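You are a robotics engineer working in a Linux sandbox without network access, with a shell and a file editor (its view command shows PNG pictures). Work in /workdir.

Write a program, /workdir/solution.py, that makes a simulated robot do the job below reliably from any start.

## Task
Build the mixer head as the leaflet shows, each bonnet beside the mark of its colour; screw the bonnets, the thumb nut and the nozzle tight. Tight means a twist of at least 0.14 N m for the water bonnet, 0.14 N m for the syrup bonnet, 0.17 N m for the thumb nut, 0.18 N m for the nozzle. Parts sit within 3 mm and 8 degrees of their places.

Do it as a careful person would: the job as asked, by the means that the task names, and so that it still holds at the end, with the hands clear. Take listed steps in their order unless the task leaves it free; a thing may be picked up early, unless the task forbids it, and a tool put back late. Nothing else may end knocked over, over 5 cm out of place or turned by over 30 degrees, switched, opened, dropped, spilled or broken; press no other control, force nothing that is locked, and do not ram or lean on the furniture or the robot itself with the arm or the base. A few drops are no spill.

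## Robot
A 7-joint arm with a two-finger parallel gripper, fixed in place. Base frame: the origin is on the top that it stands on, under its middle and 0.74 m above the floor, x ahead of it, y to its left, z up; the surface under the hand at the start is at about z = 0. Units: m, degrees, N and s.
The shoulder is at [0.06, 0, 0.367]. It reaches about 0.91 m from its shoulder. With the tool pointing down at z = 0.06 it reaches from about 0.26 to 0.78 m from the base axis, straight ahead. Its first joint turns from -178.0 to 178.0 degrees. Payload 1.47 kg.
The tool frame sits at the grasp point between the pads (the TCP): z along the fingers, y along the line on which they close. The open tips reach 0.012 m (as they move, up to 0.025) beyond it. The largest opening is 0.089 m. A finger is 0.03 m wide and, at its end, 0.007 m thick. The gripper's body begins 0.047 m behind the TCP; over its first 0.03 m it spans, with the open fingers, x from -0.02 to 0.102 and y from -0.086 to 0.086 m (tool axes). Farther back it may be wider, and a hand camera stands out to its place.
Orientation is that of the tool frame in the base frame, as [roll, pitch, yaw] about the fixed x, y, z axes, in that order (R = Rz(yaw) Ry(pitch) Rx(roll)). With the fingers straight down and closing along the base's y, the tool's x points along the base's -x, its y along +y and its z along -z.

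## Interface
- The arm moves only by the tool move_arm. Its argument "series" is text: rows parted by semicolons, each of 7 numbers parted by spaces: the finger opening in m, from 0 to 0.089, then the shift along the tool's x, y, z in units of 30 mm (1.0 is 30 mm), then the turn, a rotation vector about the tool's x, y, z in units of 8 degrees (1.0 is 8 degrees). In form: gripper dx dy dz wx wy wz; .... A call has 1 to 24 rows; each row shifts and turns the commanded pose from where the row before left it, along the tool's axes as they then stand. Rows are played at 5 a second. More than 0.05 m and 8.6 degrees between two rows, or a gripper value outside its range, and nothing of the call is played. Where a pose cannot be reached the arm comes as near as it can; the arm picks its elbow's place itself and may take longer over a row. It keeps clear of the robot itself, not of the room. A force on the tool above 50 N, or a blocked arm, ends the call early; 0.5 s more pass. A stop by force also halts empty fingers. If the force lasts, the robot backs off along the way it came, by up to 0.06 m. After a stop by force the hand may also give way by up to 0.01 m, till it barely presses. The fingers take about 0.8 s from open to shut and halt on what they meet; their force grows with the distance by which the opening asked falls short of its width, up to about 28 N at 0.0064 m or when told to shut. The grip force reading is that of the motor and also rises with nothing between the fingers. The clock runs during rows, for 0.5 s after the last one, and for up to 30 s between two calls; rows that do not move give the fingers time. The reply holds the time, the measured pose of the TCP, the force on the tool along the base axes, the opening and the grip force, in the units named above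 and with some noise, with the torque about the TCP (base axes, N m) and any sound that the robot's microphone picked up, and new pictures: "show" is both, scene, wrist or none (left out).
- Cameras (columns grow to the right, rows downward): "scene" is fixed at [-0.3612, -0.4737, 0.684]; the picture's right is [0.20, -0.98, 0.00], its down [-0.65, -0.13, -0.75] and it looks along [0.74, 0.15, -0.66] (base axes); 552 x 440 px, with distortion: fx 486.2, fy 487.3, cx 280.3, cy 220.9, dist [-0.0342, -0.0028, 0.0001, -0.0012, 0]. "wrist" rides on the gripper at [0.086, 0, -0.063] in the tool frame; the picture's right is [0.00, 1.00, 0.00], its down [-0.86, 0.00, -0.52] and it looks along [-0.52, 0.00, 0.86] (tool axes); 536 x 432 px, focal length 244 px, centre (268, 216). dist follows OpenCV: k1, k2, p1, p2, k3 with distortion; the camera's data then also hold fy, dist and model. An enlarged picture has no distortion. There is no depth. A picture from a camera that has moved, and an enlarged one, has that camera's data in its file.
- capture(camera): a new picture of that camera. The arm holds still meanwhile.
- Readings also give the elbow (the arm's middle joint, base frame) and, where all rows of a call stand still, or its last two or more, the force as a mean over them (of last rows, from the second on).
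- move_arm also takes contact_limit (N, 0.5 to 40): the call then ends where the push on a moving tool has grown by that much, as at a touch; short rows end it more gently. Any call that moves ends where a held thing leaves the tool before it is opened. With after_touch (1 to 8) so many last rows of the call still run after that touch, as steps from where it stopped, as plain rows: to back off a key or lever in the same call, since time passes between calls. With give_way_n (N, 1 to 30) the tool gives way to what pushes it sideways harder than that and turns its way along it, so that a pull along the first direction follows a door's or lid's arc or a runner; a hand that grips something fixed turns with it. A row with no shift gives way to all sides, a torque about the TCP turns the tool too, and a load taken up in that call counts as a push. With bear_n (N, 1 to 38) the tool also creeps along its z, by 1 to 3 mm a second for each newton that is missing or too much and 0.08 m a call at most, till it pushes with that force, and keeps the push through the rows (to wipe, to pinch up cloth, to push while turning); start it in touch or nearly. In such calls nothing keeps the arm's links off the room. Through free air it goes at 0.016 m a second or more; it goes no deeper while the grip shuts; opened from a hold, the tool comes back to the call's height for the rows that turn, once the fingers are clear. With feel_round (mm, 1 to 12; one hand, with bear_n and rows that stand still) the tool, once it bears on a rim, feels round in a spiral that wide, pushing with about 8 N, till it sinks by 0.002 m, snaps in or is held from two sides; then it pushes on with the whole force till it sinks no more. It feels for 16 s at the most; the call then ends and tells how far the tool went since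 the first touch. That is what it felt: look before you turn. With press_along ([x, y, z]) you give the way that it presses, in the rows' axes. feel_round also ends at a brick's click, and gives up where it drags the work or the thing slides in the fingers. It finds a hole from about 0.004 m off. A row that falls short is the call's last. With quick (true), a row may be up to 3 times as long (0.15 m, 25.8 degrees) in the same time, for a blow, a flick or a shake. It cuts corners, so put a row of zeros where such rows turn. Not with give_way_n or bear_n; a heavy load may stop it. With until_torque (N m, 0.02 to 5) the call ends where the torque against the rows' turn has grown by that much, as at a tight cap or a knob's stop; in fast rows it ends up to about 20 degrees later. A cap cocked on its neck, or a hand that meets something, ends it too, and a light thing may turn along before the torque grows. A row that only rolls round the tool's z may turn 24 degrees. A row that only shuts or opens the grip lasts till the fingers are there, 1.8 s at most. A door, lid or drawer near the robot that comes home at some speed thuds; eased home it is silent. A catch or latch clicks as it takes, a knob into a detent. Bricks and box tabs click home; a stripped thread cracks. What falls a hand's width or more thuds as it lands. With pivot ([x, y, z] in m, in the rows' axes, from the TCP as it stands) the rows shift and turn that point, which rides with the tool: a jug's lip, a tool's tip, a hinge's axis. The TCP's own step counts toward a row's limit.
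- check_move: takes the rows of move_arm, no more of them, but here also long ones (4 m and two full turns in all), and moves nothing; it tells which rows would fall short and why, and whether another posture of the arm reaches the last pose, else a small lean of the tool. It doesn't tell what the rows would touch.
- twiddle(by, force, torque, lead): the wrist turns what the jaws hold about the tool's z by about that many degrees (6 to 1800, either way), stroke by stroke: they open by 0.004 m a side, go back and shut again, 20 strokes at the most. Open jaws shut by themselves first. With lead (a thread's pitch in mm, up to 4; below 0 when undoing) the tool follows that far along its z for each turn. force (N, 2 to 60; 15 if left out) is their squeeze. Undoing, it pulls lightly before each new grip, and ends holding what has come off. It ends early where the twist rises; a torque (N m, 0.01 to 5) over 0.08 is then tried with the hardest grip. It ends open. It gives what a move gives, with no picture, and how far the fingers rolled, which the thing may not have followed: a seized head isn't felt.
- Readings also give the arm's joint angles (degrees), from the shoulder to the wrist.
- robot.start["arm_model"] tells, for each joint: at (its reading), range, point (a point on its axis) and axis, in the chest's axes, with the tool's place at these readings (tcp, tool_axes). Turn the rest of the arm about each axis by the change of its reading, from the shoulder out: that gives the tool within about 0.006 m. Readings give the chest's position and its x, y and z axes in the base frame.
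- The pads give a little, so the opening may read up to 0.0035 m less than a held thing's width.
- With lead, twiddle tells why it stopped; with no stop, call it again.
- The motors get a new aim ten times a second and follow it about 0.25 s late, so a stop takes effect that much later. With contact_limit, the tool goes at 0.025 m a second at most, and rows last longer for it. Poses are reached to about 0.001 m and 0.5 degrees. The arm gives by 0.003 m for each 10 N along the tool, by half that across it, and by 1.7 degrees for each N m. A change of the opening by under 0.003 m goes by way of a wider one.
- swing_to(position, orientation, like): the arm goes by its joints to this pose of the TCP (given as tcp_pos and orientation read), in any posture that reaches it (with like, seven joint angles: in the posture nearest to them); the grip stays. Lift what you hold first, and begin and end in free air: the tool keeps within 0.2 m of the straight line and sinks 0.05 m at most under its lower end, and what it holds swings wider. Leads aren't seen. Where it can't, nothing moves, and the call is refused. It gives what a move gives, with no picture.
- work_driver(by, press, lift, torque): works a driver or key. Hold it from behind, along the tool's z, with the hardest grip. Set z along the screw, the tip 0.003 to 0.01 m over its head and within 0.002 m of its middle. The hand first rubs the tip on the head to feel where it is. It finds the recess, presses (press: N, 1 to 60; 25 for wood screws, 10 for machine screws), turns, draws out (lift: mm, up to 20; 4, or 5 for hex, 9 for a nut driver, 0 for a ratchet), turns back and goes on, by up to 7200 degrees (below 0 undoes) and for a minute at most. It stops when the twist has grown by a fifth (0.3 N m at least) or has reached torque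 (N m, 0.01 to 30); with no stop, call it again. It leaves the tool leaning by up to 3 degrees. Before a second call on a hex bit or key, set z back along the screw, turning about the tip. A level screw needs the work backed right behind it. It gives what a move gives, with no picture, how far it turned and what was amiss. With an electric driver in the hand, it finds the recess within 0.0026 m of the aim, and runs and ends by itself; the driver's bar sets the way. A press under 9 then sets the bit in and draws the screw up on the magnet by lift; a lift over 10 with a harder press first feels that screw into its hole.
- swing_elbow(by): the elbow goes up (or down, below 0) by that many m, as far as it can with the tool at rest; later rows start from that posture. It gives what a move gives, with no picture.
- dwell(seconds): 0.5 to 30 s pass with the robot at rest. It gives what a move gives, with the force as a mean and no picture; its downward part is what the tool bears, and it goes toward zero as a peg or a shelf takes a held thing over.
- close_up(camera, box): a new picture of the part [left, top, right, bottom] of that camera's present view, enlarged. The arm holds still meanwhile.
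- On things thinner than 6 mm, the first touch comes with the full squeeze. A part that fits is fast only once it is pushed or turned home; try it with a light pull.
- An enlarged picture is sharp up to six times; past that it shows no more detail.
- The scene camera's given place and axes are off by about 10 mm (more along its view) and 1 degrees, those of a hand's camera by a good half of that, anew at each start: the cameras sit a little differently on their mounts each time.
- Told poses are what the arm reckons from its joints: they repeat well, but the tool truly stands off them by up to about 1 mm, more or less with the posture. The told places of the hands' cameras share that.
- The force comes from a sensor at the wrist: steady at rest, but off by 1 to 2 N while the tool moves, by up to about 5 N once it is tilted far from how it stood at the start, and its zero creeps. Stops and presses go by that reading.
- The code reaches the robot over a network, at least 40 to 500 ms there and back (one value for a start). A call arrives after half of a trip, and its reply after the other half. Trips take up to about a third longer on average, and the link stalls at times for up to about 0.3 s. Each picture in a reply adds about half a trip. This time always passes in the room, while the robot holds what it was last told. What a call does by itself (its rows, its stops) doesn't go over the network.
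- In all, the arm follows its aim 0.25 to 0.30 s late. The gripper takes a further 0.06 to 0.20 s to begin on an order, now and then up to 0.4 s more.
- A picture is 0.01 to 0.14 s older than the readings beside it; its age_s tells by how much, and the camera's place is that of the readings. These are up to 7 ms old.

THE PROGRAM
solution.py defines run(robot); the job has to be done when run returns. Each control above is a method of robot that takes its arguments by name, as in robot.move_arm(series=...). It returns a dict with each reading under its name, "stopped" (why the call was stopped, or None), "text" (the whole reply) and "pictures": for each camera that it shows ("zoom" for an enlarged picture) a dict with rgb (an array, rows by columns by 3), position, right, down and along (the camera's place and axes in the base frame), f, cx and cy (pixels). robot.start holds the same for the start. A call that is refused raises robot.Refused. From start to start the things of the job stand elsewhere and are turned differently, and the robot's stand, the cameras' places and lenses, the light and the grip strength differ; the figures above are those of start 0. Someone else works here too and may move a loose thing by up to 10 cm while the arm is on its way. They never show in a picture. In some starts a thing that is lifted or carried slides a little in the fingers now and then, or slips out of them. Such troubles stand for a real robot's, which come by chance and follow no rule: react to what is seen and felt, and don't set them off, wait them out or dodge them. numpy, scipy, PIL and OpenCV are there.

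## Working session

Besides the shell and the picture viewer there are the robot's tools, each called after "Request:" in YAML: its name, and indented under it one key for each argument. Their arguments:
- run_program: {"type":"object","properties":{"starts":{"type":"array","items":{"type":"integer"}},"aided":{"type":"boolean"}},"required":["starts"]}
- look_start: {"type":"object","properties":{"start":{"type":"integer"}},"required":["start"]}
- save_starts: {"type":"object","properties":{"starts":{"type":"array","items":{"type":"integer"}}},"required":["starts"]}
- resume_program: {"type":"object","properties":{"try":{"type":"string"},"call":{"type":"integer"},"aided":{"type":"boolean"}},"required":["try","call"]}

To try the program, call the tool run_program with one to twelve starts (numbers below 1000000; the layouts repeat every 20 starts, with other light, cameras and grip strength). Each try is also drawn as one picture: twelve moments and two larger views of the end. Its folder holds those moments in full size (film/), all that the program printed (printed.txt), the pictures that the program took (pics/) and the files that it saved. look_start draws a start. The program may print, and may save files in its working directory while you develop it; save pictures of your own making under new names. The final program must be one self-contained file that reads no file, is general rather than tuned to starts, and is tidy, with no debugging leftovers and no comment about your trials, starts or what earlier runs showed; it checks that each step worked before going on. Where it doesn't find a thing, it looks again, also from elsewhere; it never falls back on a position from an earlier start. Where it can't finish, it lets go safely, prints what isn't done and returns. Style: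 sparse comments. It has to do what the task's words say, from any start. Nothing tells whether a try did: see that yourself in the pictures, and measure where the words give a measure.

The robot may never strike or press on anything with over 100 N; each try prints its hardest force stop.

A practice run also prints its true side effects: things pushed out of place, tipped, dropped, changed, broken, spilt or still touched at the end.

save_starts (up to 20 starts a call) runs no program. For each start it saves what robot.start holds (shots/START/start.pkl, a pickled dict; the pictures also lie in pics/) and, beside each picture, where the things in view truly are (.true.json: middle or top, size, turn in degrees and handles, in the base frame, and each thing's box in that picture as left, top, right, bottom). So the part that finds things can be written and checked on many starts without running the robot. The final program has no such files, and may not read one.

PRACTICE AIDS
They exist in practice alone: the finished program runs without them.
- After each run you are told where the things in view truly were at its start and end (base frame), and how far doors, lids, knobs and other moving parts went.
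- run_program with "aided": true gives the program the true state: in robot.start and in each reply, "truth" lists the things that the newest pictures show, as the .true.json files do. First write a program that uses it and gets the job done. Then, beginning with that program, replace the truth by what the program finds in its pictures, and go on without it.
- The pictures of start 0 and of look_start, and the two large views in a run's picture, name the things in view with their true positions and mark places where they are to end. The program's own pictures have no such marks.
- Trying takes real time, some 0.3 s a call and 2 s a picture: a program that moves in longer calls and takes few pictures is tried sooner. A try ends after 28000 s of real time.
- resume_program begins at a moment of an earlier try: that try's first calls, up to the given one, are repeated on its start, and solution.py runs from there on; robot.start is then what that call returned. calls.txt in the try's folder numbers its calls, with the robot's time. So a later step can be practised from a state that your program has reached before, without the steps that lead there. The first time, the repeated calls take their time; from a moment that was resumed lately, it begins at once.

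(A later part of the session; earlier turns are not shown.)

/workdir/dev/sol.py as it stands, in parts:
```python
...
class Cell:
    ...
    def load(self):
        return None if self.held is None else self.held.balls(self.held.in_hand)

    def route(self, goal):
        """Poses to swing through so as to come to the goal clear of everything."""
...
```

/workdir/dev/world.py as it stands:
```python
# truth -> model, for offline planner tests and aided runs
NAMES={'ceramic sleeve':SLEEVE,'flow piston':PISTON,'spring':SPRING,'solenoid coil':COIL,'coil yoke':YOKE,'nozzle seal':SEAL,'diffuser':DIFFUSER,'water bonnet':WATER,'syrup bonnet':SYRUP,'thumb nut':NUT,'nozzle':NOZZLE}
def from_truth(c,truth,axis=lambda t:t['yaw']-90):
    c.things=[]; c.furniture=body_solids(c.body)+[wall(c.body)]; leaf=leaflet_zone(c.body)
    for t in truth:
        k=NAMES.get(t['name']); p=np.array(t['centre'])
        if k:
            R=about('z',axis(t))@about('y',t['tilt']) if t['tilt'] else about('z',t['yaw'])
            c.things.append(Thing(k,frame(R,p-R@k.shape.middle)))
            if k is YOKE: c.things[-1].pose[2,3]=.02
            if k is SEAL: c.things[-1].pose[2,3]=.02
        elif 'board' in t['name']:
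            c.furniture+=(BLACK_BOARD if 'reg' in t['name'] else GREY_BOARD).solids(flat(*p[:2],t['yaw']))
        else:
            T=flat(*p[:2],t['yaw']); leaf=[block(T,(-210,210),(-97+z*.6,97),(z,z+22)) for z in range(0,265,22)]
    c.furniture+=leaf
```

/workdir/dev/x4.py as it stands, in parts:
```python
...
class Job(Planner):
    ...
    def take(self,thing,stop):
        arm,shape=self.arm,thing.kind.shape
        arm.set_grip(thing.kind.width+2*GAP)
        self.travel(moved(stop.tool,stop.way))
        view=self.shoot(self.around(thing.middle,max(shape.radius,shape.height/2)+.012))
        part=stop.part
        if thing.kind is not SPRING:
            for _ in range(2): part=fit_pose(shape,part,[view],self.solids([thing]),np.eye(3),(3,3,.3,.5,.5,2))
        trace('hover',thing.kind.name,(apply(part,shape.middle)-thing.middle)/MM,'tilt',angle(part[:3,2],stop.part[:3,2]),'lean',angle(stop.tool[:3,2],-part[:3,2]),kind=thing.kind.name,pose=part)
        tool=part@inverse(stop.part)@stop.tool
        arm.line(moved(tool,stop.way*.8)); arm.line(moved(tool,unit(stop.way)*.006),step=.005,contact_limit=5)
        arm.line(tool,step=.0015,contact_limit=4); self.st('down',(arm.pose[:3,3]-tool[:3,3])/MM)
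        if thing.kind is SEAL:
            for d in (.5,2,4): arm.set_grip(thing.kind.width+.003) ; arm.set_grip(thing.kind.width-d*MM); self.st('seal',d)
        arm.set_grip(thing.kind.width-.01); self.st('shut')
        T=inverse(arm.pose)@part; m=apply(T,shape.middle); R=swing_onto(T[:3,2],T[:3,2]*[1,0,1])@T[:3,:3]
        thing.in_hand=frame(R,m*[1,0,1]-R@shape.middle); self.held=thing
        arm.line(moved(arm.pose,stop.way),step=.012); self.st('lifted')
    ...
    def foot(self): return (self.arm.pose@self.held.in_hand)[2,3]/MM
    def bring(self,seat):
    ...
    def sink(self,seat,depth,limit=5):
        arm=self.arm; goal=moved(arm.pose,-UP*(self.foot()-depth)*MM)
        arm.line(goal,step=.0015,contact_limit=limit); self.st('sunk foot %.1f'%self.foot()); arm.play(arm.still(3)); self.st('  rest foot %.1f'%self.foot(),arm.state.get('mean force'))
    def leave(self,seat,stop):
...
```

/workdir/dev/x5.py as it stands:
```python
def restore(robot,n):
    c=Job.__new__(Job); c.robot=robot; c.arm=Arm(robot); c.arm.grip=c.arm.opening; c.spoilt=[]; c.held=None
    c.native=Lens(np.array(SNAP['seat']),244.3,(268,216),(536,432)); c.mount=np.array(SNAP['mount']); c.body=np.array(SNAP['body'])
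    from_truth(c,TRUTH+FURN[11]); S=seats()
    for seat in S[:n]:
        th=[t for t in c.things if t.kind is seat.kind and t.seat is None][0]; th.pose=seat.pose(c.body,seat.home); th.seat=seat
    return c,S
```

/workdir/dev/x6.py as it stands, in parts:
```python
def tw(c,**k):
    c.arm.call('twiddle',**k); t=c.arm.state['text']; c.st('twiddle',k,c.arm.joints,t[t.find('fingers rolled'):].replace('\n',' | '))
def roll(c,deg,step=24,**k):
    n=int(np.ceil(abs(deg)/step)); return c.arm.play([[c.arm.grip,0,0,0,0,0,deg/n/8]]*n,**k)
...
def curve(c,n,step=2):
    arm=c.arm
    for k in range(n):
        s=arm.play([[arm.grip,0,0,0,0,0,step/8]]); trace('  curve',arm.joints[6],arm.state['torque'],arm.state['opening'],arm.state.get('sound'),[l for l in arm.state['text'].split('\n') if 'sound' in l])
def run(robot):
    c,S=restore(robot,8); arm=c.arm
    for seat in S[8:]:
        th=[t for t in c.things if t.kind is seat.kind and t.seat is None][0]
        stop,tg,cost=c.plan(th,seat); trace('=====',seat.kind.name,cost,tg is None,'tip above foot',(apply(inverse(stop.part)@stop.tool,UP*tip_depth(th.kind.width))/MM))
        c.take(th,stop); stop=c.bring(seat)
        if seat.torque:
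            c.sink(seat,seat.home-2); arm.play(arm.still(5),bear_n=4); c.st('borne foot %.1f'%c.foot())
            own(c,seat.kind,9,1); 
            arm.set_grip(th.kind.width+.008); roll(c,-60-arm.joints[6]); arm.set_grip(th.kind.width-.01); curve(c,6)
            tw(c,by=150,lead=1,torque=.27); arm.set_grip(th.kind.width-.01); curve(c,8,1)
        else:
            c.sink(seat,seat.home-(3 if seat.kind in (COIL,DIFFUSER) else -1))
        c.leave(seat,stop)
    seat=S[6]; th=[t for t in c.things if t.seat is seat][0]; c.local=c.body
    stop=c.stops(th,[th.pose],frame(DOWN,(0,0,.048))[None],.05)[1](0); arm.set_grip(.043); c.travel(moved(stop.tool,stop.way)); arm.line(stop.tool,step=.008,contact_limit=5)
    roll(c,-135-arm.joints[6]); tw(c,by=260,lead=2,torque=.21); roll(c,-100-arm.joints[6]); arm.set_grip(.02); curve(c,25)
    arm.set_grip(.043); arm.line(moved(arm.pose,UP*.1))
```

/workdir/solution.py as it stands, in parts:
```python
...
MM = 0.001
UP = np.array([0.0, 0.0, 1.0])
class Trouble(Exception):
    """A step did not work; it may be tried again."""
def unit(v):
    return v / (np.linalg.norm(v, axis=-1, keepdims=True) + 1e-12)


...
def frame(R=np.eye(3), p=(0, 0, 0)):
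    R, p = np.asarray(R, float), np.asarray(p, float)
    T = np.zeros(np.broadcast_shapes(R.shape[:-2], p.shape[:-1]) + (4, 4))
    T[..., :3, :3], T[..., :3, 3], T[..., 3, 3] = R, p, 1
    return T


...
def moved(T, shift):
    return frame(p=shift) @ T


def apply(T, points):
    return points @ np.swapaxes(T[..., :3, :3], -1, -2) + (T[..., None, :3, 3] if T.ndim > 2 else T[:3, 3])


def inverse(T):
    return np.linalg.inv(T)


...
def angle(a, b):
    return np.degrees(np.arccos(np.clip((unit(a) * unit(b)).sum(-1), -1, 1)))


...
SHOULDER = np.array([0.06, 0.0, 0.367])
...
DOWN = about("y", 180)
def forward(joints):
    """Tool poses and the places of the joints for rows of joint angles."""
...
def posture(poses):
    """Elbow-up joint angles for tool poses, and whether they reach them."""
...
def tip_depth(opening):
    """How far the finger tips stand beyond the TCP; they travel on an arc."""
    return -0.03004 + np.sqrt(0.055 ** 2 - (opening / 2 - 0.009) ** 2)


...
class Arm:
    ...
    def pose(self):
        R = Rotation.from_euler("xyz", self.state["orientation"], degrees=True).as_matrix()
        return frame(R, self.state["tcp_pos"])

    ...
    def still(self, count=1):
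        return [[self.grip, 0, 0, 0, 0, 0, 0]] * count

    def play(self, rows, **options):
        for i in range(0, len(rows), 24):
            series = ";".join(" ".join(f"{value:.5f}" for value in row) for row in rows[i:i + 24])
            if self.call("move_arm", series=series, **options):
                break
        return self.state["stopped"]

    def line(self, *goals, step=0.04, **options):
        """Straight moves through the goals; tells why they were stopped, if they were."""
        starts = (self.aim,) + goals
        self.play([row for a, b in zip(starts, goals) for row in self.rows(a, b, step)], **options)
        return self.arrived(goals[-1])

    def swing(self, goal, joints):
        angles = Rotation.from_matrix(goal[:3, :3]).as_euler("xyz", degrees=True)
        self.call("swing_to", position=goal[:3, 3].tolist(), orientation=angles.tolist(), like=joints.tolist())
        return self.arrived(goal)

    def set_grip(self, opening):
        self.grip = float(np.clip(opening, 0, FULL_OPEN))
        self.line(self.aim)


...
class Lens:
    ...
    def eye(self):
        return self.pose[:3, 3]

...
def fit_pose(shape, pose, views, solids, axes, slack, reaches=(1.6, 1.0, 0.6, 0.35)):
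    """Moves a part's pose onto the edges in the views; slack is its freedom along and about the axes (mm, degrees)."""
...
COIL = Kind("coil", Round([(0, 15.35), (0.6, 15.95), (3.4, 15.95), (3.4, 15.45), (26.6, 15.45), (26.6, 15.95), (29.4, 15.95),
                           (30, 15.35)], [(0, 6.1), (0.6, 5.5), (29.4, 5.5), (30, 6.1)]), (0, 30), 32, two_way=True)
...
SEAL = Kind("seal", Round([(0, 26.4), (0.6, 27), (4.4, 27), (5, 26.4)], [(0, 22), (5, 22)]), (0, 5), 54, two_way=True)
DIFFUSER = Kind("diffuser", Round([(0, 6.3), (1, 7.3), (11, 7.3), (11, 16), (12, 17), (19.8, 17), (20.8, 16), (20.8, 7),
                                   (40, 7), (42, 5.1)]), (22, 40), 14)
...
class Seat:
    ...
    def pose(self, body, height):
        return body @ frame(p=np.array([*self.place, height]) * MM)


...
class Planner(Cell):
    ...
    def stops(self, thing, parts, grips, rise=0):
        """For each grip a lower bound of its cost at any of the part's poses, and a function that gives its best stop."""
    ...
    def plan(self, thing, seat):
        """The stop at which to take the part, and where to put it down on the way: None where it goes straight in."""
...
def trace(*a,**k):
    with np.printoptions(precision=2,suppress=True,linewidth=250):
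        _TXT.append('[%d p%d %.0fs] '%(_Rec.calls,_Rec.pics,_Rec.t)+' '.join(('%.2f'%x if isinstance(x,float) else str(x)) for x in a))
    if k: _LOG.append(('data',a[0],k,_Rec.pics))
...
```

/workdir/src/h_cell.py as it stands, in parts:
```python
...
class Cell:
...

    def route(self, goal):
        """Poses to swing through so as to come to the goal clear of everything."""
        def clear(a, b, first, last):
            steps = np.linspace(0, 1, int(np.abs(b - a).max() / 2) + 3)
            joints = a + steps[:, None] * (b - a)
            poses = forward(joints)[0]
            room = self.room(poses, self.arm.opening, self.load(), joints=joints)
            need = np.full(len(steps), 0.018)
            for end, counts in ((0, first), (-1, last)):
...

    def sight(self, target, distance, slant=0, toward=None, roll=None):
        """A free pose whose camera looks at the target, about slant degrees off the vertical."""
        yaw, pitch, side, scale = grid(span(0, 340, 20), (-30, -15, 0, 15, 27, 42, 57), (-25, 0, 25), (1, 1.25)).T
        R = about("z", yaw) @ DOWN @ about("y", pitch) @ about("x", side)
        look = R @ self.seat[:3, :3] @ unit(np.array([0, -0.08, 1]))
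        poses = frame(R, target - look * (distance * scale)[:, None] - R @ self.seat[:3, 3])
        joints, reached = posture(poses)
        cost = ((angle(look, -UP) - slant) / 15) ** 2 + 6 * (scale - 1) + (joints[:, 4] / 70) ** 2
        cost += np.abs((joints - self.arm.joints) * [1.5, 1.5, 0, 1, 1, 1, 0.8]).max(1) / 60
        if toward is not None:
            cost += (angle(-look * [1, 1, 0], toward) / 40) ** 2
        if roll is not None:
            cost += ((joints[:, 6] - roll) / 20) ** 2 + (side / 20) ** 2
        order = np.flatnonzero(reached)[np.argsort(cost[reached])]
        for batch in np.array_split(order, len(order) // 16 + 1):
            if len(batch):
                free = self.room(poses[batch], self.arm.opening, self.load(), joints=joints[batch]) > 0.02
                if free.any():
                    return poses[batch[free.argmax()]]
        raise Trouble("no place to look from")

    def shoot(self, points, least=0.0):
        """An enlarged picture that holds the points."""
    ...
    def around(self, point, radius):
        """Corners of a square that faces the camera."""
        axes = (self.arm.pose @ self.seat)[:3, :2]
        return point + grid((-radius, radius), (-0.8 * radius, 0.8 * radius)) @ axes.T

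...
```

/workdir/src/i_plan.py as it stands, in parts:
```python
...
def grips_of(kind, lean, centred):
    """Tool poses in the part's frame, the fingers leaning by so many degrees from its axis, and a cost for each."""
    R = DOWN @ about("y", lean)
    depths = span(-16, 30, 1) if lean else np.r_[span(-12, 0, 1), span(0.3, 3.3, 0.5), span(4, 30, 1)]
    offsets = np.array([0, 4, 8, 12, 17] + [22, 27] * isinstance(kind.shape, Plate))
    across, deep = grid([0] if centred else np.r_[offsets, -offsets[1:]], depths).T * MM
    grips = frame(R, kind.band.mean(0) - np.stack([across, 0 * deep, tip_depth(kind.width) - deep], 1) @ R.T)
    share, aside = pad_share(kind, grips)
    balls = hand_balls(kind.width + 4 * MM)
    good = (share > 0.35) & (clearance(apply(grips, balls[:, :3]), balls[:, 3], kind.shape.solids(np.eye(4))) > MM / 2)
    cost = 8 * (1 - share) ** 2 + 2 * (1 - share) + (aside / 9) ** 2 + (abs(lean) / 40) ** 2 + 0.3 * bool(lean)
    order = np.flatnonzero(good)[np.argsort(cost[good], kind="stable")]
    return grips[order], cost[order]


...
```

```bash
cd /workdir && cat runs/011_start11/trace.txt | cut -c1-260 | head -90
```

```text
[0 p0 0s] ===== coil 0.00 True tip above foot [ 0. -0. 10.]
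[4 p1 503s] hover coil [-0.48 -0.13  0.4 ] tilt 0.07 lean 0.07
[7 p1 510s] down [-0.24 -0.68 -0.41] z 34.5 F [-0.4  0.1 -0.7] T [-0.03 -0.08  0.  ] open 42.3 gf 0.10
[8 p1 512s] shut z 34.8 F [-0.3  0.2 -0.5] T [ 0.   -0.05 -0.01] open 31.6 gf 23.90
[9 p1 514s] lifted z 94.6 F [ 0.1  0.1 -1.3] T [-0.02  0.01  0.  ] open 31.6 gf 24.00
[12 p2 517s] in hand [ 0.04 -0.31  0.01] [0.08 0.1  0.  ]
[13 p3 517s] body [-0.17 -0.22  0.34]
[14 p3 520s] miss [-0.08  0.46  3.65]
[15 p3 521s] entry [ 0.02 -0.34  0.15] z 117.4 F [-0.3  0.4 -1.4] T [-0.06 -0.07  0.01] open 31.6 gf 24.20
[17 p3 529s]    stop: stopped in row 6: the force on the tool changed by as much as was asked; the commanded pose now lies on the row's line, as far along as the tool got
[17 p3 529s] sunk foot 40.3 z 74.7 F [-0.2  0.4 -0.4] T [-0.07 -0.03  0.02] open 31.6 gf 24.10
[18 p3 531s]   rest foot 40.3 [0.0, 0.21, -0.5] z 74.7 F [ 0.   0.2 -0.7] T [-0.01 -0.04  0.02] open 31.6 gf 23.90
[19 p3 532s] open z 74.6 F [-0.1 -0.1 -0.6] T [ 0.   -0.03  0.01] open 41.5 gf 0.10
[21 p4 534s] left coil [-25.03  40.23  40.32] 0.11
[21 p4 534s] ===== coil 0.31 True tip above foot [ 0. -0.  3.]
[25 p5 540s] hover coil [-0.21 -0.21  0.68] tilt 0.10 lean 0.10
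[28 p5 547s] down [-0.21  0.3   0.  ] z 28.2 F [ 0.   0.1 -0.2] T [-0.02 -0.03  0.01] open 41.5 gf 0.10
[29 p5 548s] shut z 28.4 F [ 0.   0.2 -0.3] T [-0.04 -0.04  0.01] open 31.3 gf 24.30
[30 p5 551s] lifted z 87.7 F [-0.2 -0.1 -1.2] T [ 0.01 -0.04  0.  ] open 31.3 gf 24.80
[33 p6 554s] in hand [-0.22 -0.25  0.32] [-0.04  0.1  -0.  ]
[34 p7 554s] body [ 0.09 -0.32  0.62]
[35 p7 557s] miss [0.27 0.38 3.94]
[36 p7 558s] entry [ 0.37 -0.32  0.54] z 111.7 F [-0.2  0.1 -1.5] T [-0.01 -0.07  0.  ] open 31.3 gf 23.90
[38 p7 566s]    stop: stopped in row 7: the force on the tool changed by as much as was asked; the commanded pose now lies on the row's line, as far along as the tool got
[38 p7 566s] sunk foot 40.5 z 68.5 F [-1.1 -0.2  0. ] T [ 0.01 -0.02  0.01] open 31.3 gf 24.40
[39 p7 568s]   rest foot 40.5 [-0.49, -0.06, -0.27] z 68.5 F [-0.6 -0.1 -0.3] T [ 0.01 -0.06  0.  ] open 31.3 gf 24.30
[40 p7 570s] open z 68.3 F [-0.3  0.2 -0.5] T [-0.03 -0.06  0.  ] open 41.5 gf 0.00
[42 p8 572s] left coil [23.17 40.12 39.82] 0.10
[42 p8 572s] ===== yoke 4.47 True tip above foot [22.8 -0.   1.9]
[46 p9 578s] hover yoke [-0.38 -0.96  0.01] tilt 0.08 lean 14.93
[49 p9 585s] down [-0.06 -0.26  0.14] z 46.1 F [-0.3  0.9 -0.5] T [-0.14 -0.06 -0.03] open 33.6 gf 0.00
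[50 p9 587s] shut z 46.4 F [ 0.1  1.  -0.3] T [-0.13 -0.01 -0.03] open 23.5 gf 26.50
[51 p9 589s] lifted z 106.6 F [-0.5  0.9 -1.2] T [-0.15 -0.11 -0.02] open 23.5 gf 26.40
[54 p10 593s] in hand [ 0.13 -0.26 -0.14] [0.06 0.08 0.22]
[55 p11 593s] body [-0.03 -0.31  0.31]
[56 p11 596s] miss [ 0.22 -0.09  3.99]
[57 p11 597s] entry [0.52 0.01 0.09] z 119.2 F [ 0.2 -0.2 -1. ] T [0.04 0.03 0.  ] open 23.5 gf 25.60
[58 p11 601s]    stop: stopped in row 12: the force on the tool changed by as much as was asked; the commanded pose now lies on the row's line, as far along as the tool got
[58 p11 601s] sunk foot 78.7 z 105.0 F [-0.6  0.  -0.6] T [ 0.1   0.1  -0.01] open 23.5 gf 26.60
[59 p11 602s]   rest foot 78.7 [-0.2, 0.03, -0.53] z 105.0 F [ 0.1 -0.2 -0.5] T [ 0.11  0.1  -0.01] open 23.5 gf 26.30
[60 p11 604s] open z 105.0 F [-0.1 -0.3 -0.6] T [0.04 0.   0.  ] open 33.9 gf 0.00
[62 p12 606s] left yoke [-0.76 40.25 76.67] 0.76
[62 p12 606s] ===== thumb nut 2.18 True tip above foot [0.  0.  8.7]
[66 p13 613s] hover thumb nut [-0.61 -0.47  0.23] tilt 0.21 lean 0.21
[69 p13 619s] down [ 0.47 -0.21 -0.57] z 33.2 F [ 0.1  0.4 -0.6] T [-0.06  0.01  0.01] open 34.8 gf 0.10
[70 p13 621s] shut z 33.2 F [-0.1  0.3 -0.4] T [-0.05 -0.02  0.01] open 23.2 gf 22.40
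[71 p13 623s] lifted z 93.1 F [-0.5  0.3 -1.3] T [-0.04 -0.09  0.  ] open 23.2 gf 22.20
[74 p14 628s] in hand [ 0.66 -0.28 -0.53] [ 0.27  0.46 -0.  ]
[75 p15 628s] body [-0.13 -0.44  0.49]
[76 p15 631s] miss [0.27 0.09 4.06]
[77 p15 632s] entry [ 0.27 -0.01  0.26] z 125.7 F [-0.3  0.3 -0.9] T [-0.03 -0.06  0.  ] open 23.2 gf 22.10
[78 p15 635s]    stop: stopped in row 10: the force on the tool changed by as much as was asked; the commanded pose now lies on the row's line, as far along as the tool got
[78 p15 635s] sunk foot 81.1 z 113.5 F [-0.4  0.2 -0.3] T [ 0.01 -0.03  0.02] open 23.2 gf 22.50
[79 p15 637s]   rest foot 81.1 [0.28, 1.87, -1.16] z 113.5 F [ 0.4  2.5 -1. ] T [-0.02 -0.04  0.02] open 23.2 gf 21.80
[80 p15 639s] borne foot 81.1 z 113.5 F [-0.2  2.3  1.6] T [ 0.04 -0.04  0.02] open 23.2 gf 22.50
[81 p15 641s] stroke 87 foot 81.06 -> 80.56 [ 57.7  12.  -14.1 144.8   7.4  23.8 129.3] z 113.0 F [0.3 3.7 3. ] T [ 0.1  -0.05  0.02] open 23.2 gf 22.60
[86 p15 656s] stroke 238 foot 80.16 -> 79.46 [ 52.8  11.9  -9.5 145.    4.5  23.4 120.4] z 111.9 F [1.5 1.7 3.4] T [0.03 0.   0.04] open 23.2 gf 22.30
[91 p15 669s] stroke 238 foot 78.66 -> 77.96 [ 50.6  12.1  -7.5 145.1   3.8  23.  119.2] z 110.4 F [ 0.8 -0.9  4.5] T [-0.06 -0.01  0.03] open 24.9 gf 26.20
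[96 p15 683s] stroke 236 foot 77.86 -> 76.77 [ 49.5  12.3  -6.5 145.    2.9  22.9 118.3] z 109.2 F [0.7 2.  3.9] T [ 0.03 -0.1   0.01] open 24.9 gf 25.40
[101 p15 698s] stroke 234 foot 76.47 -> 75.86 [ 48.4  12.5  -5.5 145.    2.8  22.7 117.5] z 108.3 F [1.7 0.3 2.1] T [-0.01  0.    0.03] open 23.2 gf 22.10
[106 p15 711s] stroke 232 foot 75.46 -> 74.56 [ 48.1  12.7  -5.1 145.1   2.7  22.4 116.3] z 107.0 F [1.2 0.6 2. ] T [ 0.01 -0.02  0.  ] open 24.9 gf 25.80
[111 p15 724s] stroke 230 foot 74.36 -> 73.56 [ 47.6  12.9  -4.7 145.    2.7  22.4 115.2] z 106.0 F [ 0.8 -0.3  4.6] T [ 0.   -0.03  0.02] open 23.2 gf 21.20
[116 p15 740s]    stop: stopped in row 21: the torque grew by the amount asked; the commanded pose is now the measured one
[116 p15 740s] stroke 202 foot 73.57 -> 73.16 [ 42.3  12.9   0.1 145.1   0.1  22.   87.2] z 105.6 F [0.1 1.7 0.6] T [ 0.07 -0.05  0.  ] open 24.9 gf 25.60
[120 p15 746s]   curve -46.50 [-0.04, -0.01, 0.03] 0.02 None []
[121 p15 748s]   curve -44.70 [-0.04, -0.06, 0.02] 0.02 None []
[122 p15 749s]   curve -42.70 [-0.02, -0.02, 0.02] 0.02 None []
[123 p15 750s]   curve -41.20 [-0.04, -0.03, 0.04] 0.02 None []
[124 p15 752s]   curve -39.40 [-0.01, -0.07, 0.03] 0.02 None []
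[125 p15 753s]   curve -37.50 [-0.02, -0.03, 0.03] 0.02 None []
[126 p15 770s] twiddle {'by': 150, 'lead': 1, 'torque': 0.27} [ 40.2  13.    2.3 145.   -1.6  22.2  79.7] fingers rolled: 150.0 | strokes: 3 z 105.3 F [-0.1  0.1 -0.5] T [-0.02 -0.03  0.  ] open 35.7 gf 0.10
[128 p15 773s]   curve 80.10 [0.01, 0.0, 0.03] 0.02 None []
[129 p15 774s]   curve 81.20 [-0.05, 0.02, 0.02] 0.02 None []
[130 p15 775s]   curve 82.00 [-0.06, -0.01, 0.03] 0.02 None []
[131 p15 776s]   curve 82.90 [-0.09, -0.01, 0.04] 0.02 None []
[132 p15 778s]   curve 83.80 [-0.05, -0.01, 0.03] 0.02 None []
[133 p15 779s]   curve 84.70 [-0.05, -0.03, 0.02] 0.02 None []
[134 p15 780s]   curve 85.80 [-0.02, 0.0, 0.03] 0.02 None []
[135 p15 781s]   curve 86.80 [-0.04, 0.0, 0.02] 0.02 None []
[136 p15 783s] open z 105.8 F [ 0.1  0.5 -0.8] T [-0.07  0.    0.  ] open 34.8 gf 0.00
[138 p16 785s] left thumb nut [-0.07 39.91 74.34] 0.32
[138 p16 785s] ===== seal 0.53 True tip above foot [-0.  -0.  -0.3]
[141 p17 791s] hover seal [-0.24 -0.49  0.09] tilt 0.01 lean 0.01
[144 p17 797s] down [ 0.43  0.29 -0.22] z 41.5 F [ 0.2 -0.1 -0.6] T [0.   0.01 0.02] open 64.1 gf 0.10
[146 p17 801s] seal 0.50 z 41.6 F [-0.2  0.1 -0.3] T [-0.02 -0.04  0.  ] open 53.9 gf 0.20
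[148 p17 805s] seal 2 z 41.6 F [ 0.1  0.3 -0.3] T [-0.04 -0.01  0.01] open 53.9 gf 3.60
[150 p17 808s] seal 4 z 41.6 F [-0.1  0.2  0.1] T [-0.03 -0.02  0.01] open 53.9 gf 10.40
[151 p17 810s] shut z 41.7 F [-0.2  0.4  0. ] T [-0.07 -0.04  0.01] open 53.9 gf 26.70
[152 p17 811s] lifted z 101.4 F [ 0.1  0.4 -0.6] T [-0.05  0.    0.  ] open 53.9 gf 26.80
[152 p17 811s] Traceback (most recent call last):
```

```bash
cd /workdir/dev
python3 -c "
import pickle
L=pickle.load(open('../runs/011_start11/log.pkl','rb'))
n=0;keys=set()
for l in L:
    if l[0]=='call':
        n+=1; keys|=set(l[3])
        t=l[3]['text']
        odd=[x for x in t.split('\n') if x.split(':')[0] not in ('time_s','tcp_pos','orientation','wrist_force','mean force','torque','opening','gripper_force','joint angles','elbow','chest position','chest axes')]
        if odd and l[1]!='close_up': print(n,l[1],[o[:110] for o in odd])
        tr=[x for x in l[3].get('truth') or [] if x['name'] in ('thumb nut','coil yoke')]
        if l[1]=='close_up' and n>55: print(n,[(x['name'],x['centre'],x['yaw'],x['tilt']) for x in tr])
print(keys)
"; cat sheet.py
```

```text
1 move_arm ["joints allow a turn about the tool's z of: [70.0, -290.0]"]
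5 move_arm ["joints allow a turn about the tool's z of: [230.0, -200.0]"]
6 move_arm ["joints allow a turn about the tool's z of: [240.0, -200.0]"]
7 move_arm ["joints allow a turn about the tool's z of: [240.0, -200.0]"]
8 move_arm ["joints allow a turn about the tool's z of: [240.0, -200.0]"]
9 move_arm ["joints allow a turn about the tool's z of: [230.0, -200.0]"]
14 move_arm ["joints allow a turn about the tool's z of: [210.0, -230.0]"]
15 move_arm ["joints allow a turn about the tool's z of: [210.0, -230.0]"]
16 move_arm ["joints allow a turn about the tool's z of: [210.0, -230.0]"]
17 move_arm ["joints allow a turn about the tool's z of: [210.0, -230.0]", 'stopped in row 6: the force on the tool changed by as much as was asked; the commanded pose now lies on the ro']
18 move_arm ["joints allow a turn about the tool's z of: [210.0, -230.0]"]
19 move_arm ["joints allow a turn about the tool's z of: [210.0, -230.0]"]
20 move_arm ["joints allow a turn about the tool's z of: [170.0, -190.0]"]
22 move_arm ["joints allow a turn about the tool's z of: [170.0, -190.0]"]
26 move_arm ["joints allow a turn about the tool's z of: [210.0, -240.0]"]
27 move_arm ["joints allow a turn about the tool's z of: [220.0, -240.0]"]
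28 move_arm ["joints allow a turn about the tool's z of: [220.0, -240.0]"]
29 move_arm ["joints allow a turn about the tool's z of: [220.0, -240.0]"]
30 move_arm ["joints allow a turn about the tool's z of: [170.0, -240.0]"]
35 move_arm ["joints allow a turn about the tool's z of: [150.0, -250.0]"]
36 move_arm ["joints allow a turn about the tool's z of: [190.0, -250.0]"]
37 move_arm ["joints allow a turn about the tool's z of: [190.0, -250.0]"]
38 move_arm ["joints allow a turn about the tool's z of: [190.0, -250.0]", 'stopped in row 7: the force on the tool changed by as much as was asked; the commanded pose now lies on the ro']
39 move_arm ["joints allow a turn about the tool's z of: [190.0, -250.0]"]
40 move_arm ["joints allow a turn about the tool's z of: [190.0, -250.0]"]
41 move_arm ["joints allow a turn about the tool's z of: [150.0, -210.0]"]
43 move_arm ["joints allow a turn about the tool's z of: [150.0, -210.0]"]
47 move_arm ["joints allow a turn about the tool's z of: [230.0, -140.0]"]
48 move_arm ["joints allow a turn about the tool's z of: [160.0, -160.0]"]
49 move_arm ["joints allow a turn about the tool's z of: [160.0, -160.0]"]
50 move_arm ["joints allow a turn about the tool's z of: [160.0, -160.0]"]
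51 move_arm ["joints allow a turn about the tool's z of: [230.0, -140.0]"]
56 move_arm ["joints allow a turn about the tool's z of: [150.0, -260.0]"]
57 move_arm ["joints allow a turn about the tool's z of: [150.0, -260.0]"]
58 move_arm ["joints allow a turn about the tool's z of: [180.0, -260.0]", 'stopped in row 12: the force on the tool changed by as much as was asked; the commanded pose now lies on the r']
59 move_arm ["joints allow a turn about the tool's z of: [180.0, -260.0]"]
60 move_arm ["joints allow a turn about the tool's z of: [180.0, -260.0]"]
61 move_arm ["joints allow a turn about the tool's z of: [140.0, -210.0]"]
62 [('coil yoke', [0.35, 0.265, 0.072], 0.0, 0), ('thumb nut', [0.109, 0.487, 0.008], -68.0, 0)]
63 move_arm ["joints allow a turn about the tool's z of: [140.0, -210.0]"]
66 [('coil yoke', [0.35, 0.265, 0.072], 0.0, 0), ('thumb nut', [0.109, 0.487, 0.008], -68.0, 0)]
67 move_arm ["joints allow a turn about the tool's z of: [220.0, -210.0]"]
68 move_arm ["joints allow a turn about the tool's z of: [220.0, -210.0]"]
69 move_arm ["joints allow a turn about the tool's z of: [220.0, -210.0]"]
70 move_arm ["joints allow a turn about the tool's z of: [220.0, -210.0]"]
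71 move_arm ["joints allow a turn about the tool's z of: [210.0, -210.0]"]
74 [('coil yoke', [0.35, 0.265, 0.072], 0.0, 0), ('thumb nut', [0.351, 0.265, 0.107], -158.0, 1)]
75 [('coil yoke', [0.35, 0.265, 0.072], 0.0, 0), ('thumb nut', [0.351, 0.265, 0.107], -158.0, 1)]
76 move_arm ["joints allow a turn about the tool's z of: [140.0, -260.0]"]
77 move_arm ["joints allow a turn about the tool's z of: [140.0, -260.0]"]
78 move_arm ["joints allow a turn about the tool's z of: [180.0, -260.0]", 'stopped in row 10: the force on the tool changed by as much as was asked; the commanded pose now lies on the r']
79 move_arm ["joints allow a turn about the tool's z of: [180.0, -260.0]"]
80 move_arm ["joints allow a turn about the tool's z of: [180.0, -260.0]"]
81 move_arm ["joints allow a turn about the tool's z of: [80.0, -350.0]"]
82 move_arm ["joints allow a turn about the tool's z of: [80.0, -350.0]"]
83 move_arm ["joints allow a turn about the tool's z of: [80.0, -350.0]"]
84 move_arm ["joints allow a turn about the tool's z of: [350.0, -90.0]"]
85 move_arm ["joints allow a turn about the tool's z of: [350.0, -90.0]"]
86 move_arm ["joints allow a turn about the tool's z of: [100.0, -340.0]"]
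87 move_arm ["joints allow a turn about the tool's z of: [100.0, -340.0]"]
88 move_arm ["joints allow a turn about the tool's z of: [100.0, -340.0]"]
89 move_arm ["joints allow a turn about the tool's z of: [350.0, -90.0]"]
90 move_arm ["joints allow a turn about the tool's z of: [350.0, -90.0]"]
91 move_arm ["joints allow a turn about the tool's z of: [100.0, -340.0]"]
92 move_arm ["joints allow a turn about the tool's z of: [100.0, -340.0]"]
93 move_arm ["joints allow a turn about the tool's z of: [100.0, -340.0]"]
94 move_arm ["joints allow a turn about the tool's z of: [350.0, -90.0]"]
95 move_arm ["joints allow a turn about the tool's z of: [350.0, -90.0]"]
96 move_arm ["joints allow a turn about the tool's z of: [100.0, -340.0]"]
97 move_arm ["joints allow a turn about the tool's z of: [100.0, -340.0]"]
98 move_arm ["joints allow a turn about the tool's z of: [100.0, -340.0]"]
99 move_arm ["joints allow a turn about the tool's z of: [350.0, -90.0]"]
100 move_arm ["joints allow a turn about the tool's z of: [350.0, -90.0]"]
101 move_arm ["joints allow a turn about the tool's z of: [100.0, -340.0]"]
102 move_arm ["joints allow a turn about the tool's z of: [100.0, -340.0]"]
103 move_arm ["joints allow a turn about the tool's z of: [100.0, -340.0]"]
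104 move_arm ["joints allow a turn about the tool's z of: [350.0, -90.0]"]
105 move_arm ["joints allow a turn about the tool's z of: [350.0, -90.0]"]
106 move_arm ["joints allow a turn about the tool's z of: [100.0, -340.0]"]
107 move_arm ["joints allow a turn about the tool's z of: [100.0, -340.0]"]
108 move_arm ["joints allow a turn about the tool's z of: [100.0, -340.0]"]
109 move_arm ["joints allow a turn about the tool's z of: [350.0, -90.0]"]
110 move_arm ["joints allow a turn about the tool's z of: [350.0, -90.0]"]
111 move_arm ["joints allow a turn about the tool's z of: [100.0, -340.0]"]
112 move_arm ["joints allow a turn about the tool's z of: [100.0, -340.0]"]
113 move_arm ["joints allow a turn about the tool's z of: [100.0, -340.0]"]
114 move_arm ["joints allow a turn about the tool's z of: [350.0, -90.0]"]
115 move_arm ["joints allow a turn about the tool's z of: [350.0, -90.0]"]
116 move_arm ["joints allow a turn about the tool's z of: [130.0, -310.0]", 'stopped in row 21: the torque grew by the amount asked; the commanded pose is now the measured one']
117 move_arm ["joints allow a turn about the tool's z of: [130.0, -310.0]"]
118 move_arm ["joints allow a turn about the tool's z of: [280.0, -160.0]"]
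119 move_arm ["joints allow a turn about the tool's z of: [280.0, -160.0]"]
120 move_arm ["joints allow a turn about the tool's z of: [280.0, -160.0]"]
121 move_arm ["joints allow a turn about the tool's z of: [280.0, -160.0]"]
122 move_arm ["joints allow a turn about the tool's z of: [270.0, -170.0]"]
123 move_arm ["joints allow a turn about the tool's z of: [270.0, -170.0]"]
124 move_arm ["joints allow a turn about the tool's z of: [270.0, -170.0]"]
125 move_arm ["joints allow a turn about the tool's z of: [270.0, -170.0]"]
126 twiddle ['fingers rolled: 150.0', 'strokes: 3']
127 move_arm ["joints allow a turn about the tool's z of: [140.0, -300.0]"]
128 move_arm ["joints allow a turn about the tool's z of: [140.0, -300.0]"]
129 move_arm ["joints allow a turn about the tool's z of: [140.0, -300.0]"]
130 move_arm ["joints allow a turn about the tool's z of: [140.0, -300.0]"]
131 move_arm ["joints allow a turn about the tool's z of: [140.0, -300.0]"]
132 move_arm ["joints allow a turn about the tool's z of: [140.0, -300.0]"]
133 move_arm ["joints allow a turn about the tool's z of: [140.0, -300.0]"]
134 move_arm ["joints allow a turn about the tool's z of: [130.0, -310.0]"]
135 move_arm ["joints allow a turn about the tool's z of: [130.0, -310.0]"]
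136 move_arm ["joints allow a turn about the tool's z of: [130.0, -310.0]"]
137 move_arm ["joints allow a turn about the tool's z of: [90.0, -260.0]"]
138 [('coil yoke', [0.35, 0.265, 0.072], 0.0, 0), ('thumb nut', [0.35, 0.265, 0.082], -6.0, 0)]
139 move_arm ["joints allow a turn about the tool's z of: [90.0, -260.0]"]
141 [('coil yoke', [0.35, 0.265, 0.072], 0.0, 0), ('thumb nut', [0.35, 0.265, 0.082], -6.0, 0)]
142 move_arm ["joints allow a turn about the tool's z of: [210.0, -230.0]"]
143 move_arm ["joints allow a turn about the tool's z of: [220.0, -230.0]"]
144 move_arm ["joints allow a turn about the tool's z of: [220.0, -230.0]"]
145 move_arm ["joints allow a turn about the tool's z of: [220.0, -230.0]"]
146 move_arm ["joints allow a turn about the tool's z of: [220.0, -230.0]"]
147 move_arm ["joints allow a turn about the tool's z of: [220.0, -230.0]"]
148 move_arm ["joints allow a turn about the tool's z of: [220.0, -230.0]"]
149 move_arm ["joints allow a turn about the tool's z of: [220.0, -230.0]"]
150 move_arm ["joints allow a turn about the tool's z of: [220.0, -230.0]"]
151 move_arm ["joints allow a turn about the tool's z of: [220.0, -230.0]"]
152 move_arm ["joints allow a turn about the tool's z of: [180.0, -220.0]"]
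{'joint angles', 'opening', 'strokes', '3.30 times; it has an f, cx and cy of its own', 'torque', '2.24 times; it has an f, cx and cy of its own', '3.25 times; it has an f, cx and cy of its own', 'wrist_force', 'mean force', 'orientation', 'stopped', '4.27 times; it has an f, cx and cy of its own', '6.00 times; it has an f, cx and cy of its own', 'stopped in row 12', '4.48 times; it has an f, cx and cy of its own', '5.99 times; it has an f, cx and cy of its own', 'stopped in row 6', 'tcp_pos', '3.88 times; it has an f, cx and cy of its own', 'stopped in row 7', '2.55 times; it has an f, cx and cy of its own', '2.67 times; it has an f, cx and cy of its own', 'text', '2.47 times; it has an f, cx and cy of its own', 'truth', 'elbow', '4.04 times; it has an f, cx and cy of its own', '4.40 times; it has an f, cx and cy of its own', 'fingers rolled', 'chest position', "joints allow a turn about the tool's z of", '4.26 times; it has an f, cx and cy of its own', 'chest axes', '5.05 times; it has an f, cx and cy of its own', 'gripper_force', 'stopped in row 21', 'time_s', 'stopped in row 10'}
import cv2,numpy as np
def sheet(ims,path,cols=3,w=536,labels=None):
    h=int(w*432/536); out=[]
    for i,im in enumerate(ims):
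        im=cv2.resize(np.ascontiguousarray(im[:,:,::-1]),(w,h),interpolation=cv2.INTER_CUBIC if w>im.shape[1] else cv2.INTER_AREA)
        if labels: cv2.putText(im,str(labels[i]),(4,16),0,0.5,(0,255,255),1)
        out.append(im)
    while len(out)%cols: out.append(np.zeros_like(out[0]))
    cv2.imwrite(path,np.vstack([np.hstack(out[i:i+cols]) for i in range(0,len(out),cols)]))
```

```bash
cd /workdir && python3 - <<'E'
s=open('src/h_cell.py').read()
a=s.index('    def route(self, goal):'); b=s.index('    def sight(')
s=s[:a]+'''    def raised(self, pose, height):
        """A pose at that height or above it with a free straight way to the given one, or None."""
        if pose[2, 3] > height - 0.01:
            return pose
        inward = unit((SHOULDER - pose[:3, 3]) * [1, 1, 0])
        for aside in (0, 0.03, -0.04, 0.07, -0.1):
            way = UP * (height - pose[2, 3]) + inward * aside
            poses = np.array([moved(pose, step * way) for step in np.linspace(0, 1, 25)])
            joints, reached = posture(poses)
            room = self.room(poses, self.arm.opening, self.load(), joints=joints)
            if room.min() >= min(room[0] - MM, 0.015) and (reached.all() or not reached[0] and aside == 0):
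                return poses[-1]
        return None

    def can_swing(self, finish):
        start = self.arm.joints
        joints = np.linspace(start, finish, int(np.abs(finish - start).max() / 2) + 3)
        poses = forward(joints)[0]
        room = self.room(poses, self.arm.opening, self.load(), joints=joints)
        need = [room[end] - MM + 0.15 * np.linalg.norm(poses[:, :3, 3] - poses[end, :3, 3], axis=1) for end in (0, -1)]
        return (room >= np.minimum(np.minimum(*need), 0.018)).all()

    def travel(self, goal):
        """Goes straight up as far as needed, swings over and comes straight down."""
        for height in (0, 0.14, 0.18, 0.23, 0.3, 0.4):
            above = self.raised(goal, height)
            for lift in (0, height):
                start = self.raised(self.arm.aim, lift)
                if start is not None and start is not self.arm.aim:
                    self.heed(self.arm.line(start))
                for end in (goal, above):
                    if end is not None and self.can_swing(posture(end)[0][0]):
                        self.heed(self.arm.swing(end, posture(end)[0][0]))
                        return end is goal or self.heed(self.arm.line(goal, step=0.02))
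        raise Trouble("no clear way")

    def heed(self, stopped):
        if stopped:
            raise Trouble(f"the arm was stopped: {stopped}")

'''+s[b:]
open('src/h_cell.py','w').write(s)
s=open('dev/x6.py').read()
s=s[:s.index('def run(robot)')]
s=s.replace("arm.state['torque'],arm.state['opening'],arm.state.get('sound'),[l for l in arm.state['text'].split('\\n') if 'sound' in l])","arm.state['torque'][2],arm.state['opening']/MM,[l for l in arm.state['text'].split('\\n') if 'ound' in l or 'crack' in l])")
s+='''
def run(robot):
    c,S=restore(robot,12); arm=c.arm; c.local=c.body
    arm.set_grip(.033); roll(c,-135-arm.joints[6])
    for k in range(3):
        tw(c,by=260,lead=1.25,torque=.26)
        if arm.state['stopped']: break
        roll(c,-135-arm.joints[6])
    arm.set_grip(.015); curve(c,8,1.5); arm.set_grip(.035); arm.line(moved(arm.pose,UP*.06))
    for seat in S[12:]:
        th=[t for t in c.things if t.kind is seat.kind and t.seat is None][0]
        stop,tg,cost=c.plan(th,seat); trace('=====',seat.kind.name,cost,tg is None,'tip above foot',(apply(inverse(stop.part)@stop.tool,UP*tip_depth(th.kind.width))/MM))
        c.take(th,stop); stop=c.bring(seat)
        if seat.torque:
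            c.sink(seat,seat.home-2); arm.play(arm.still(5),bear_n=4); c.st('borne foot %.1f'%c.foot())
            for k in range(6):
                tw(c,by=min(260,135-arm.joints[6]),lead=2,torque=.27); stopped=arm.state['stopped']
                v=c.shoot(c.around(seat.pose(c.body,90)[:3,3],.05)); P=seat.pose(c.local,c.foot())
                for _ in range(2): P=fit_pose(th.kind.shape,P,[v],[],np.eye(3),(.5,.5,5,1,1,1),(3,2,1,.6,.35))
                trace('cap',apply(inverse(c.local),P[:3,3])/MM,angle(P[:3,2],UP),kind=th.kind.name,pose=P)
                roll(c,-135-arm.joints[6])
                if stopped: break
            arm.set_grip(th.kind.width-.01); curve(c,8,1)
        else:
            c.sink(seat,seat.home-(3 if seat.kind in (COIL,DIFFUSER) else -1))
        c.leave(seat,stop)
    seat=S[6]; th=[t for t in c.things if t.seat is seat][0]; c.local=c.body
    stop=c.stops(th,[th.pose],frame(DOWN,(0,0,.068))[None],.05)[1](0); arm.set_grip(.043); c.travel(moved(stop.tool,stop.way)); arm.line(stop.tool,step=.008,contact_limit=5)
    arm.set_grip(.02); tw(c,by=40,lead=2,torque=.21); arm.set_grip(.02); curve(c,20,3)
    arm.set_grip(.043); arm.line(moved(arm.pose,UP*.1))
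'''
open('dev/x6.py','w').write(s)
s=open('dev/x4.py').read()
s=s.replace("""        if thing.kind is SEAL:
            for d in (.5,2,4): arm.set_grip(thing.kind.width+.003) ; arm.set_grip(thing.kind.width-d*MM); self.st('seal',d)
""","")
open('dev/x4.py','w').write(s)
E
python3 dev/build.py dev/world.py dev/tab.py dev/snap.py dev/x4.py dev/x5.py dev/x6.py && sed -n '134,137p' runs/011_start11/calls.txt; grep -n "^319 \|^318 \|^320 " runs/011_start11/calls.txt; cd dev; OMP_NUM_THREADS=1 timeout 100 python3 -c "
import sys; sys.path.insert(0,'..')
import solution as s, numpy as np, pickle
L=pickle.load(open('../runs/011_start11/log.pkl','rb'))
st=[l[3] for l in L if l[0]=='call' and 'opening' in l[3]]
class R: start=st[-18]
c,S=s.restore(R,12)
for seat in S[12:]:
    th=[t for t in c.things if t.kind is seat.kind and t.seat is None][0]
    stop,tg,cost=c.plan(th,seat); print(seat.kind.name,cost,tg is None, s.apply(s.inverse(stop.part)@stop.tool,s.UP*s.tip_depth(th.kind.width))/s.MM)
    th.pose=seat.pose(c.body,seat.home); th.seat=seat
seat=S[6]; th=[t for t in c.things if t.seat is seat][0]
print(c.stops(th,[th.pose],s.frame(s.DOWN,(0,0,.068))[None],.05)[1](0))
"
```

```text
134 239.1 s close_up
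135 240.0 s close_up
136 241.6 s move_arm
137 242.8 s move_arm
318:318 780.0 s move_arm
319:319 781.3 s move_arm
320:320 783.2 s move_arm
seal 0.5283578819010384 True [-5.28253558e-14 -1.04777347e-20 -3.00000000e-01]
diffuser 8.381252178291787e-05 True [ 3.05226368e-15 -6.93889382e-15  2.10000000e+01]
nozzle 0.00033049011113733644 True [2.77096981e-15 1.67390335e-21 1.30000000e+01]
<solution.Stop object at 0x7f34538c17b0>
```

```bash
cd /workdir && sed -i 's|(abs(lean) / 40) \*\* 2 + 0.3 \* bool(lean)|(abs(lean) / 40) ** 2 + 0.3 * bool(lean) + np.abs(deep)|' src/i_plan.py && python3 dev/build.py dev/world.py dev/tab.py dev/snap.py dev/x4.py dev/x5.py dev/x6.py
```

```text
(no output)
```

Request:
resume_program:
  try: "011_start11"
  call: 319
  aided: true

```text
start 11: the program ran to its end; ended at 1061 s after 132 calls; force stops 0; side effects: none; picture: runs/012_start11/film.png
truly, at the start (base frame, m): ceramic sleeve middle [0.779, 0.189, 0.017], turned -25.0 degrees; flow piston middle [0.532, 0.466, 0.022], turned 53.0 degrees; spring middle [0.301, 0.453, 0.01], turned -34.0 degrees; solenoid coil middle [0.307, 0.398, 0.015], turned 13.0 degrees; ceramic sleeve middle [0.349, 0.154, 0.017], turned 84.0 degrees; flow piston middle [0.55, 0.19, 0.022], turned 153.0 degrees; spring middle [0.631, 0.138, 0.01], turned 15.0 degrees; solenoid coil middle [0.285, 0.198, 0.015], turned 36.0 degrees; coil yoke middle [0.027, 0.359, 0.022], turned 163.0 degrees; nozzle seal middle [0.133, 0.319, 0.023], turned 163.0 degrees; diffuser middle [0.053, 0.47, 0.021], turned -135.0 degrees; water bonnet middle [0.608, 0.26, 0.041], turned -28.0 degrees; syrup bonnet middle [0.478, 0.209, 0.029], turned -161.0 degrees; thumb nut middle [0.109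, 0.487, 0.008], turned -68.0 degrees; nozzle middle [0.42, 0.45, 0.035], turned -72.0 degrees; mixer head leaflet middle [0.389, -0.012, 0.133], turned -174.0 degrees
truly, at the end (base frame, m): solenoid coil middle [0.375, 0.265, 0.055], turned -32.0 degrees; solenoid coil middle [0.327, 0.265, 0.055], turned 21.0 degrees; coil yoke middle [0.35, 0.265, 0.072], turned 0.0 degrees; nozzle seal middle [0.351, 0.329, 0.043], turned 132.0 degrees; water bonnet middle [0.416, 0.325, 0.069], turned 69.0 degrees; syrup bonnet middle [0.284, 0.325, 0.069], turned -129.0 degrees; thumb nut middle [0.35, 0.265, 0.082], turned 167.0 degrees; nozzle middle [0.35, 0.329, 0.084], turned -51.0 degrees; regulator parts board middle [0.628, 0.33, 0.006], turned -178.0 degrees; mixer head leaflet middle [0.389, -0.012, 0.133], turned -174.0 degrees; nozzle parts board middle [0.052, 0.286, 0.01], turned 163.0 degrees
real 422 cpu 2 pics 18
```

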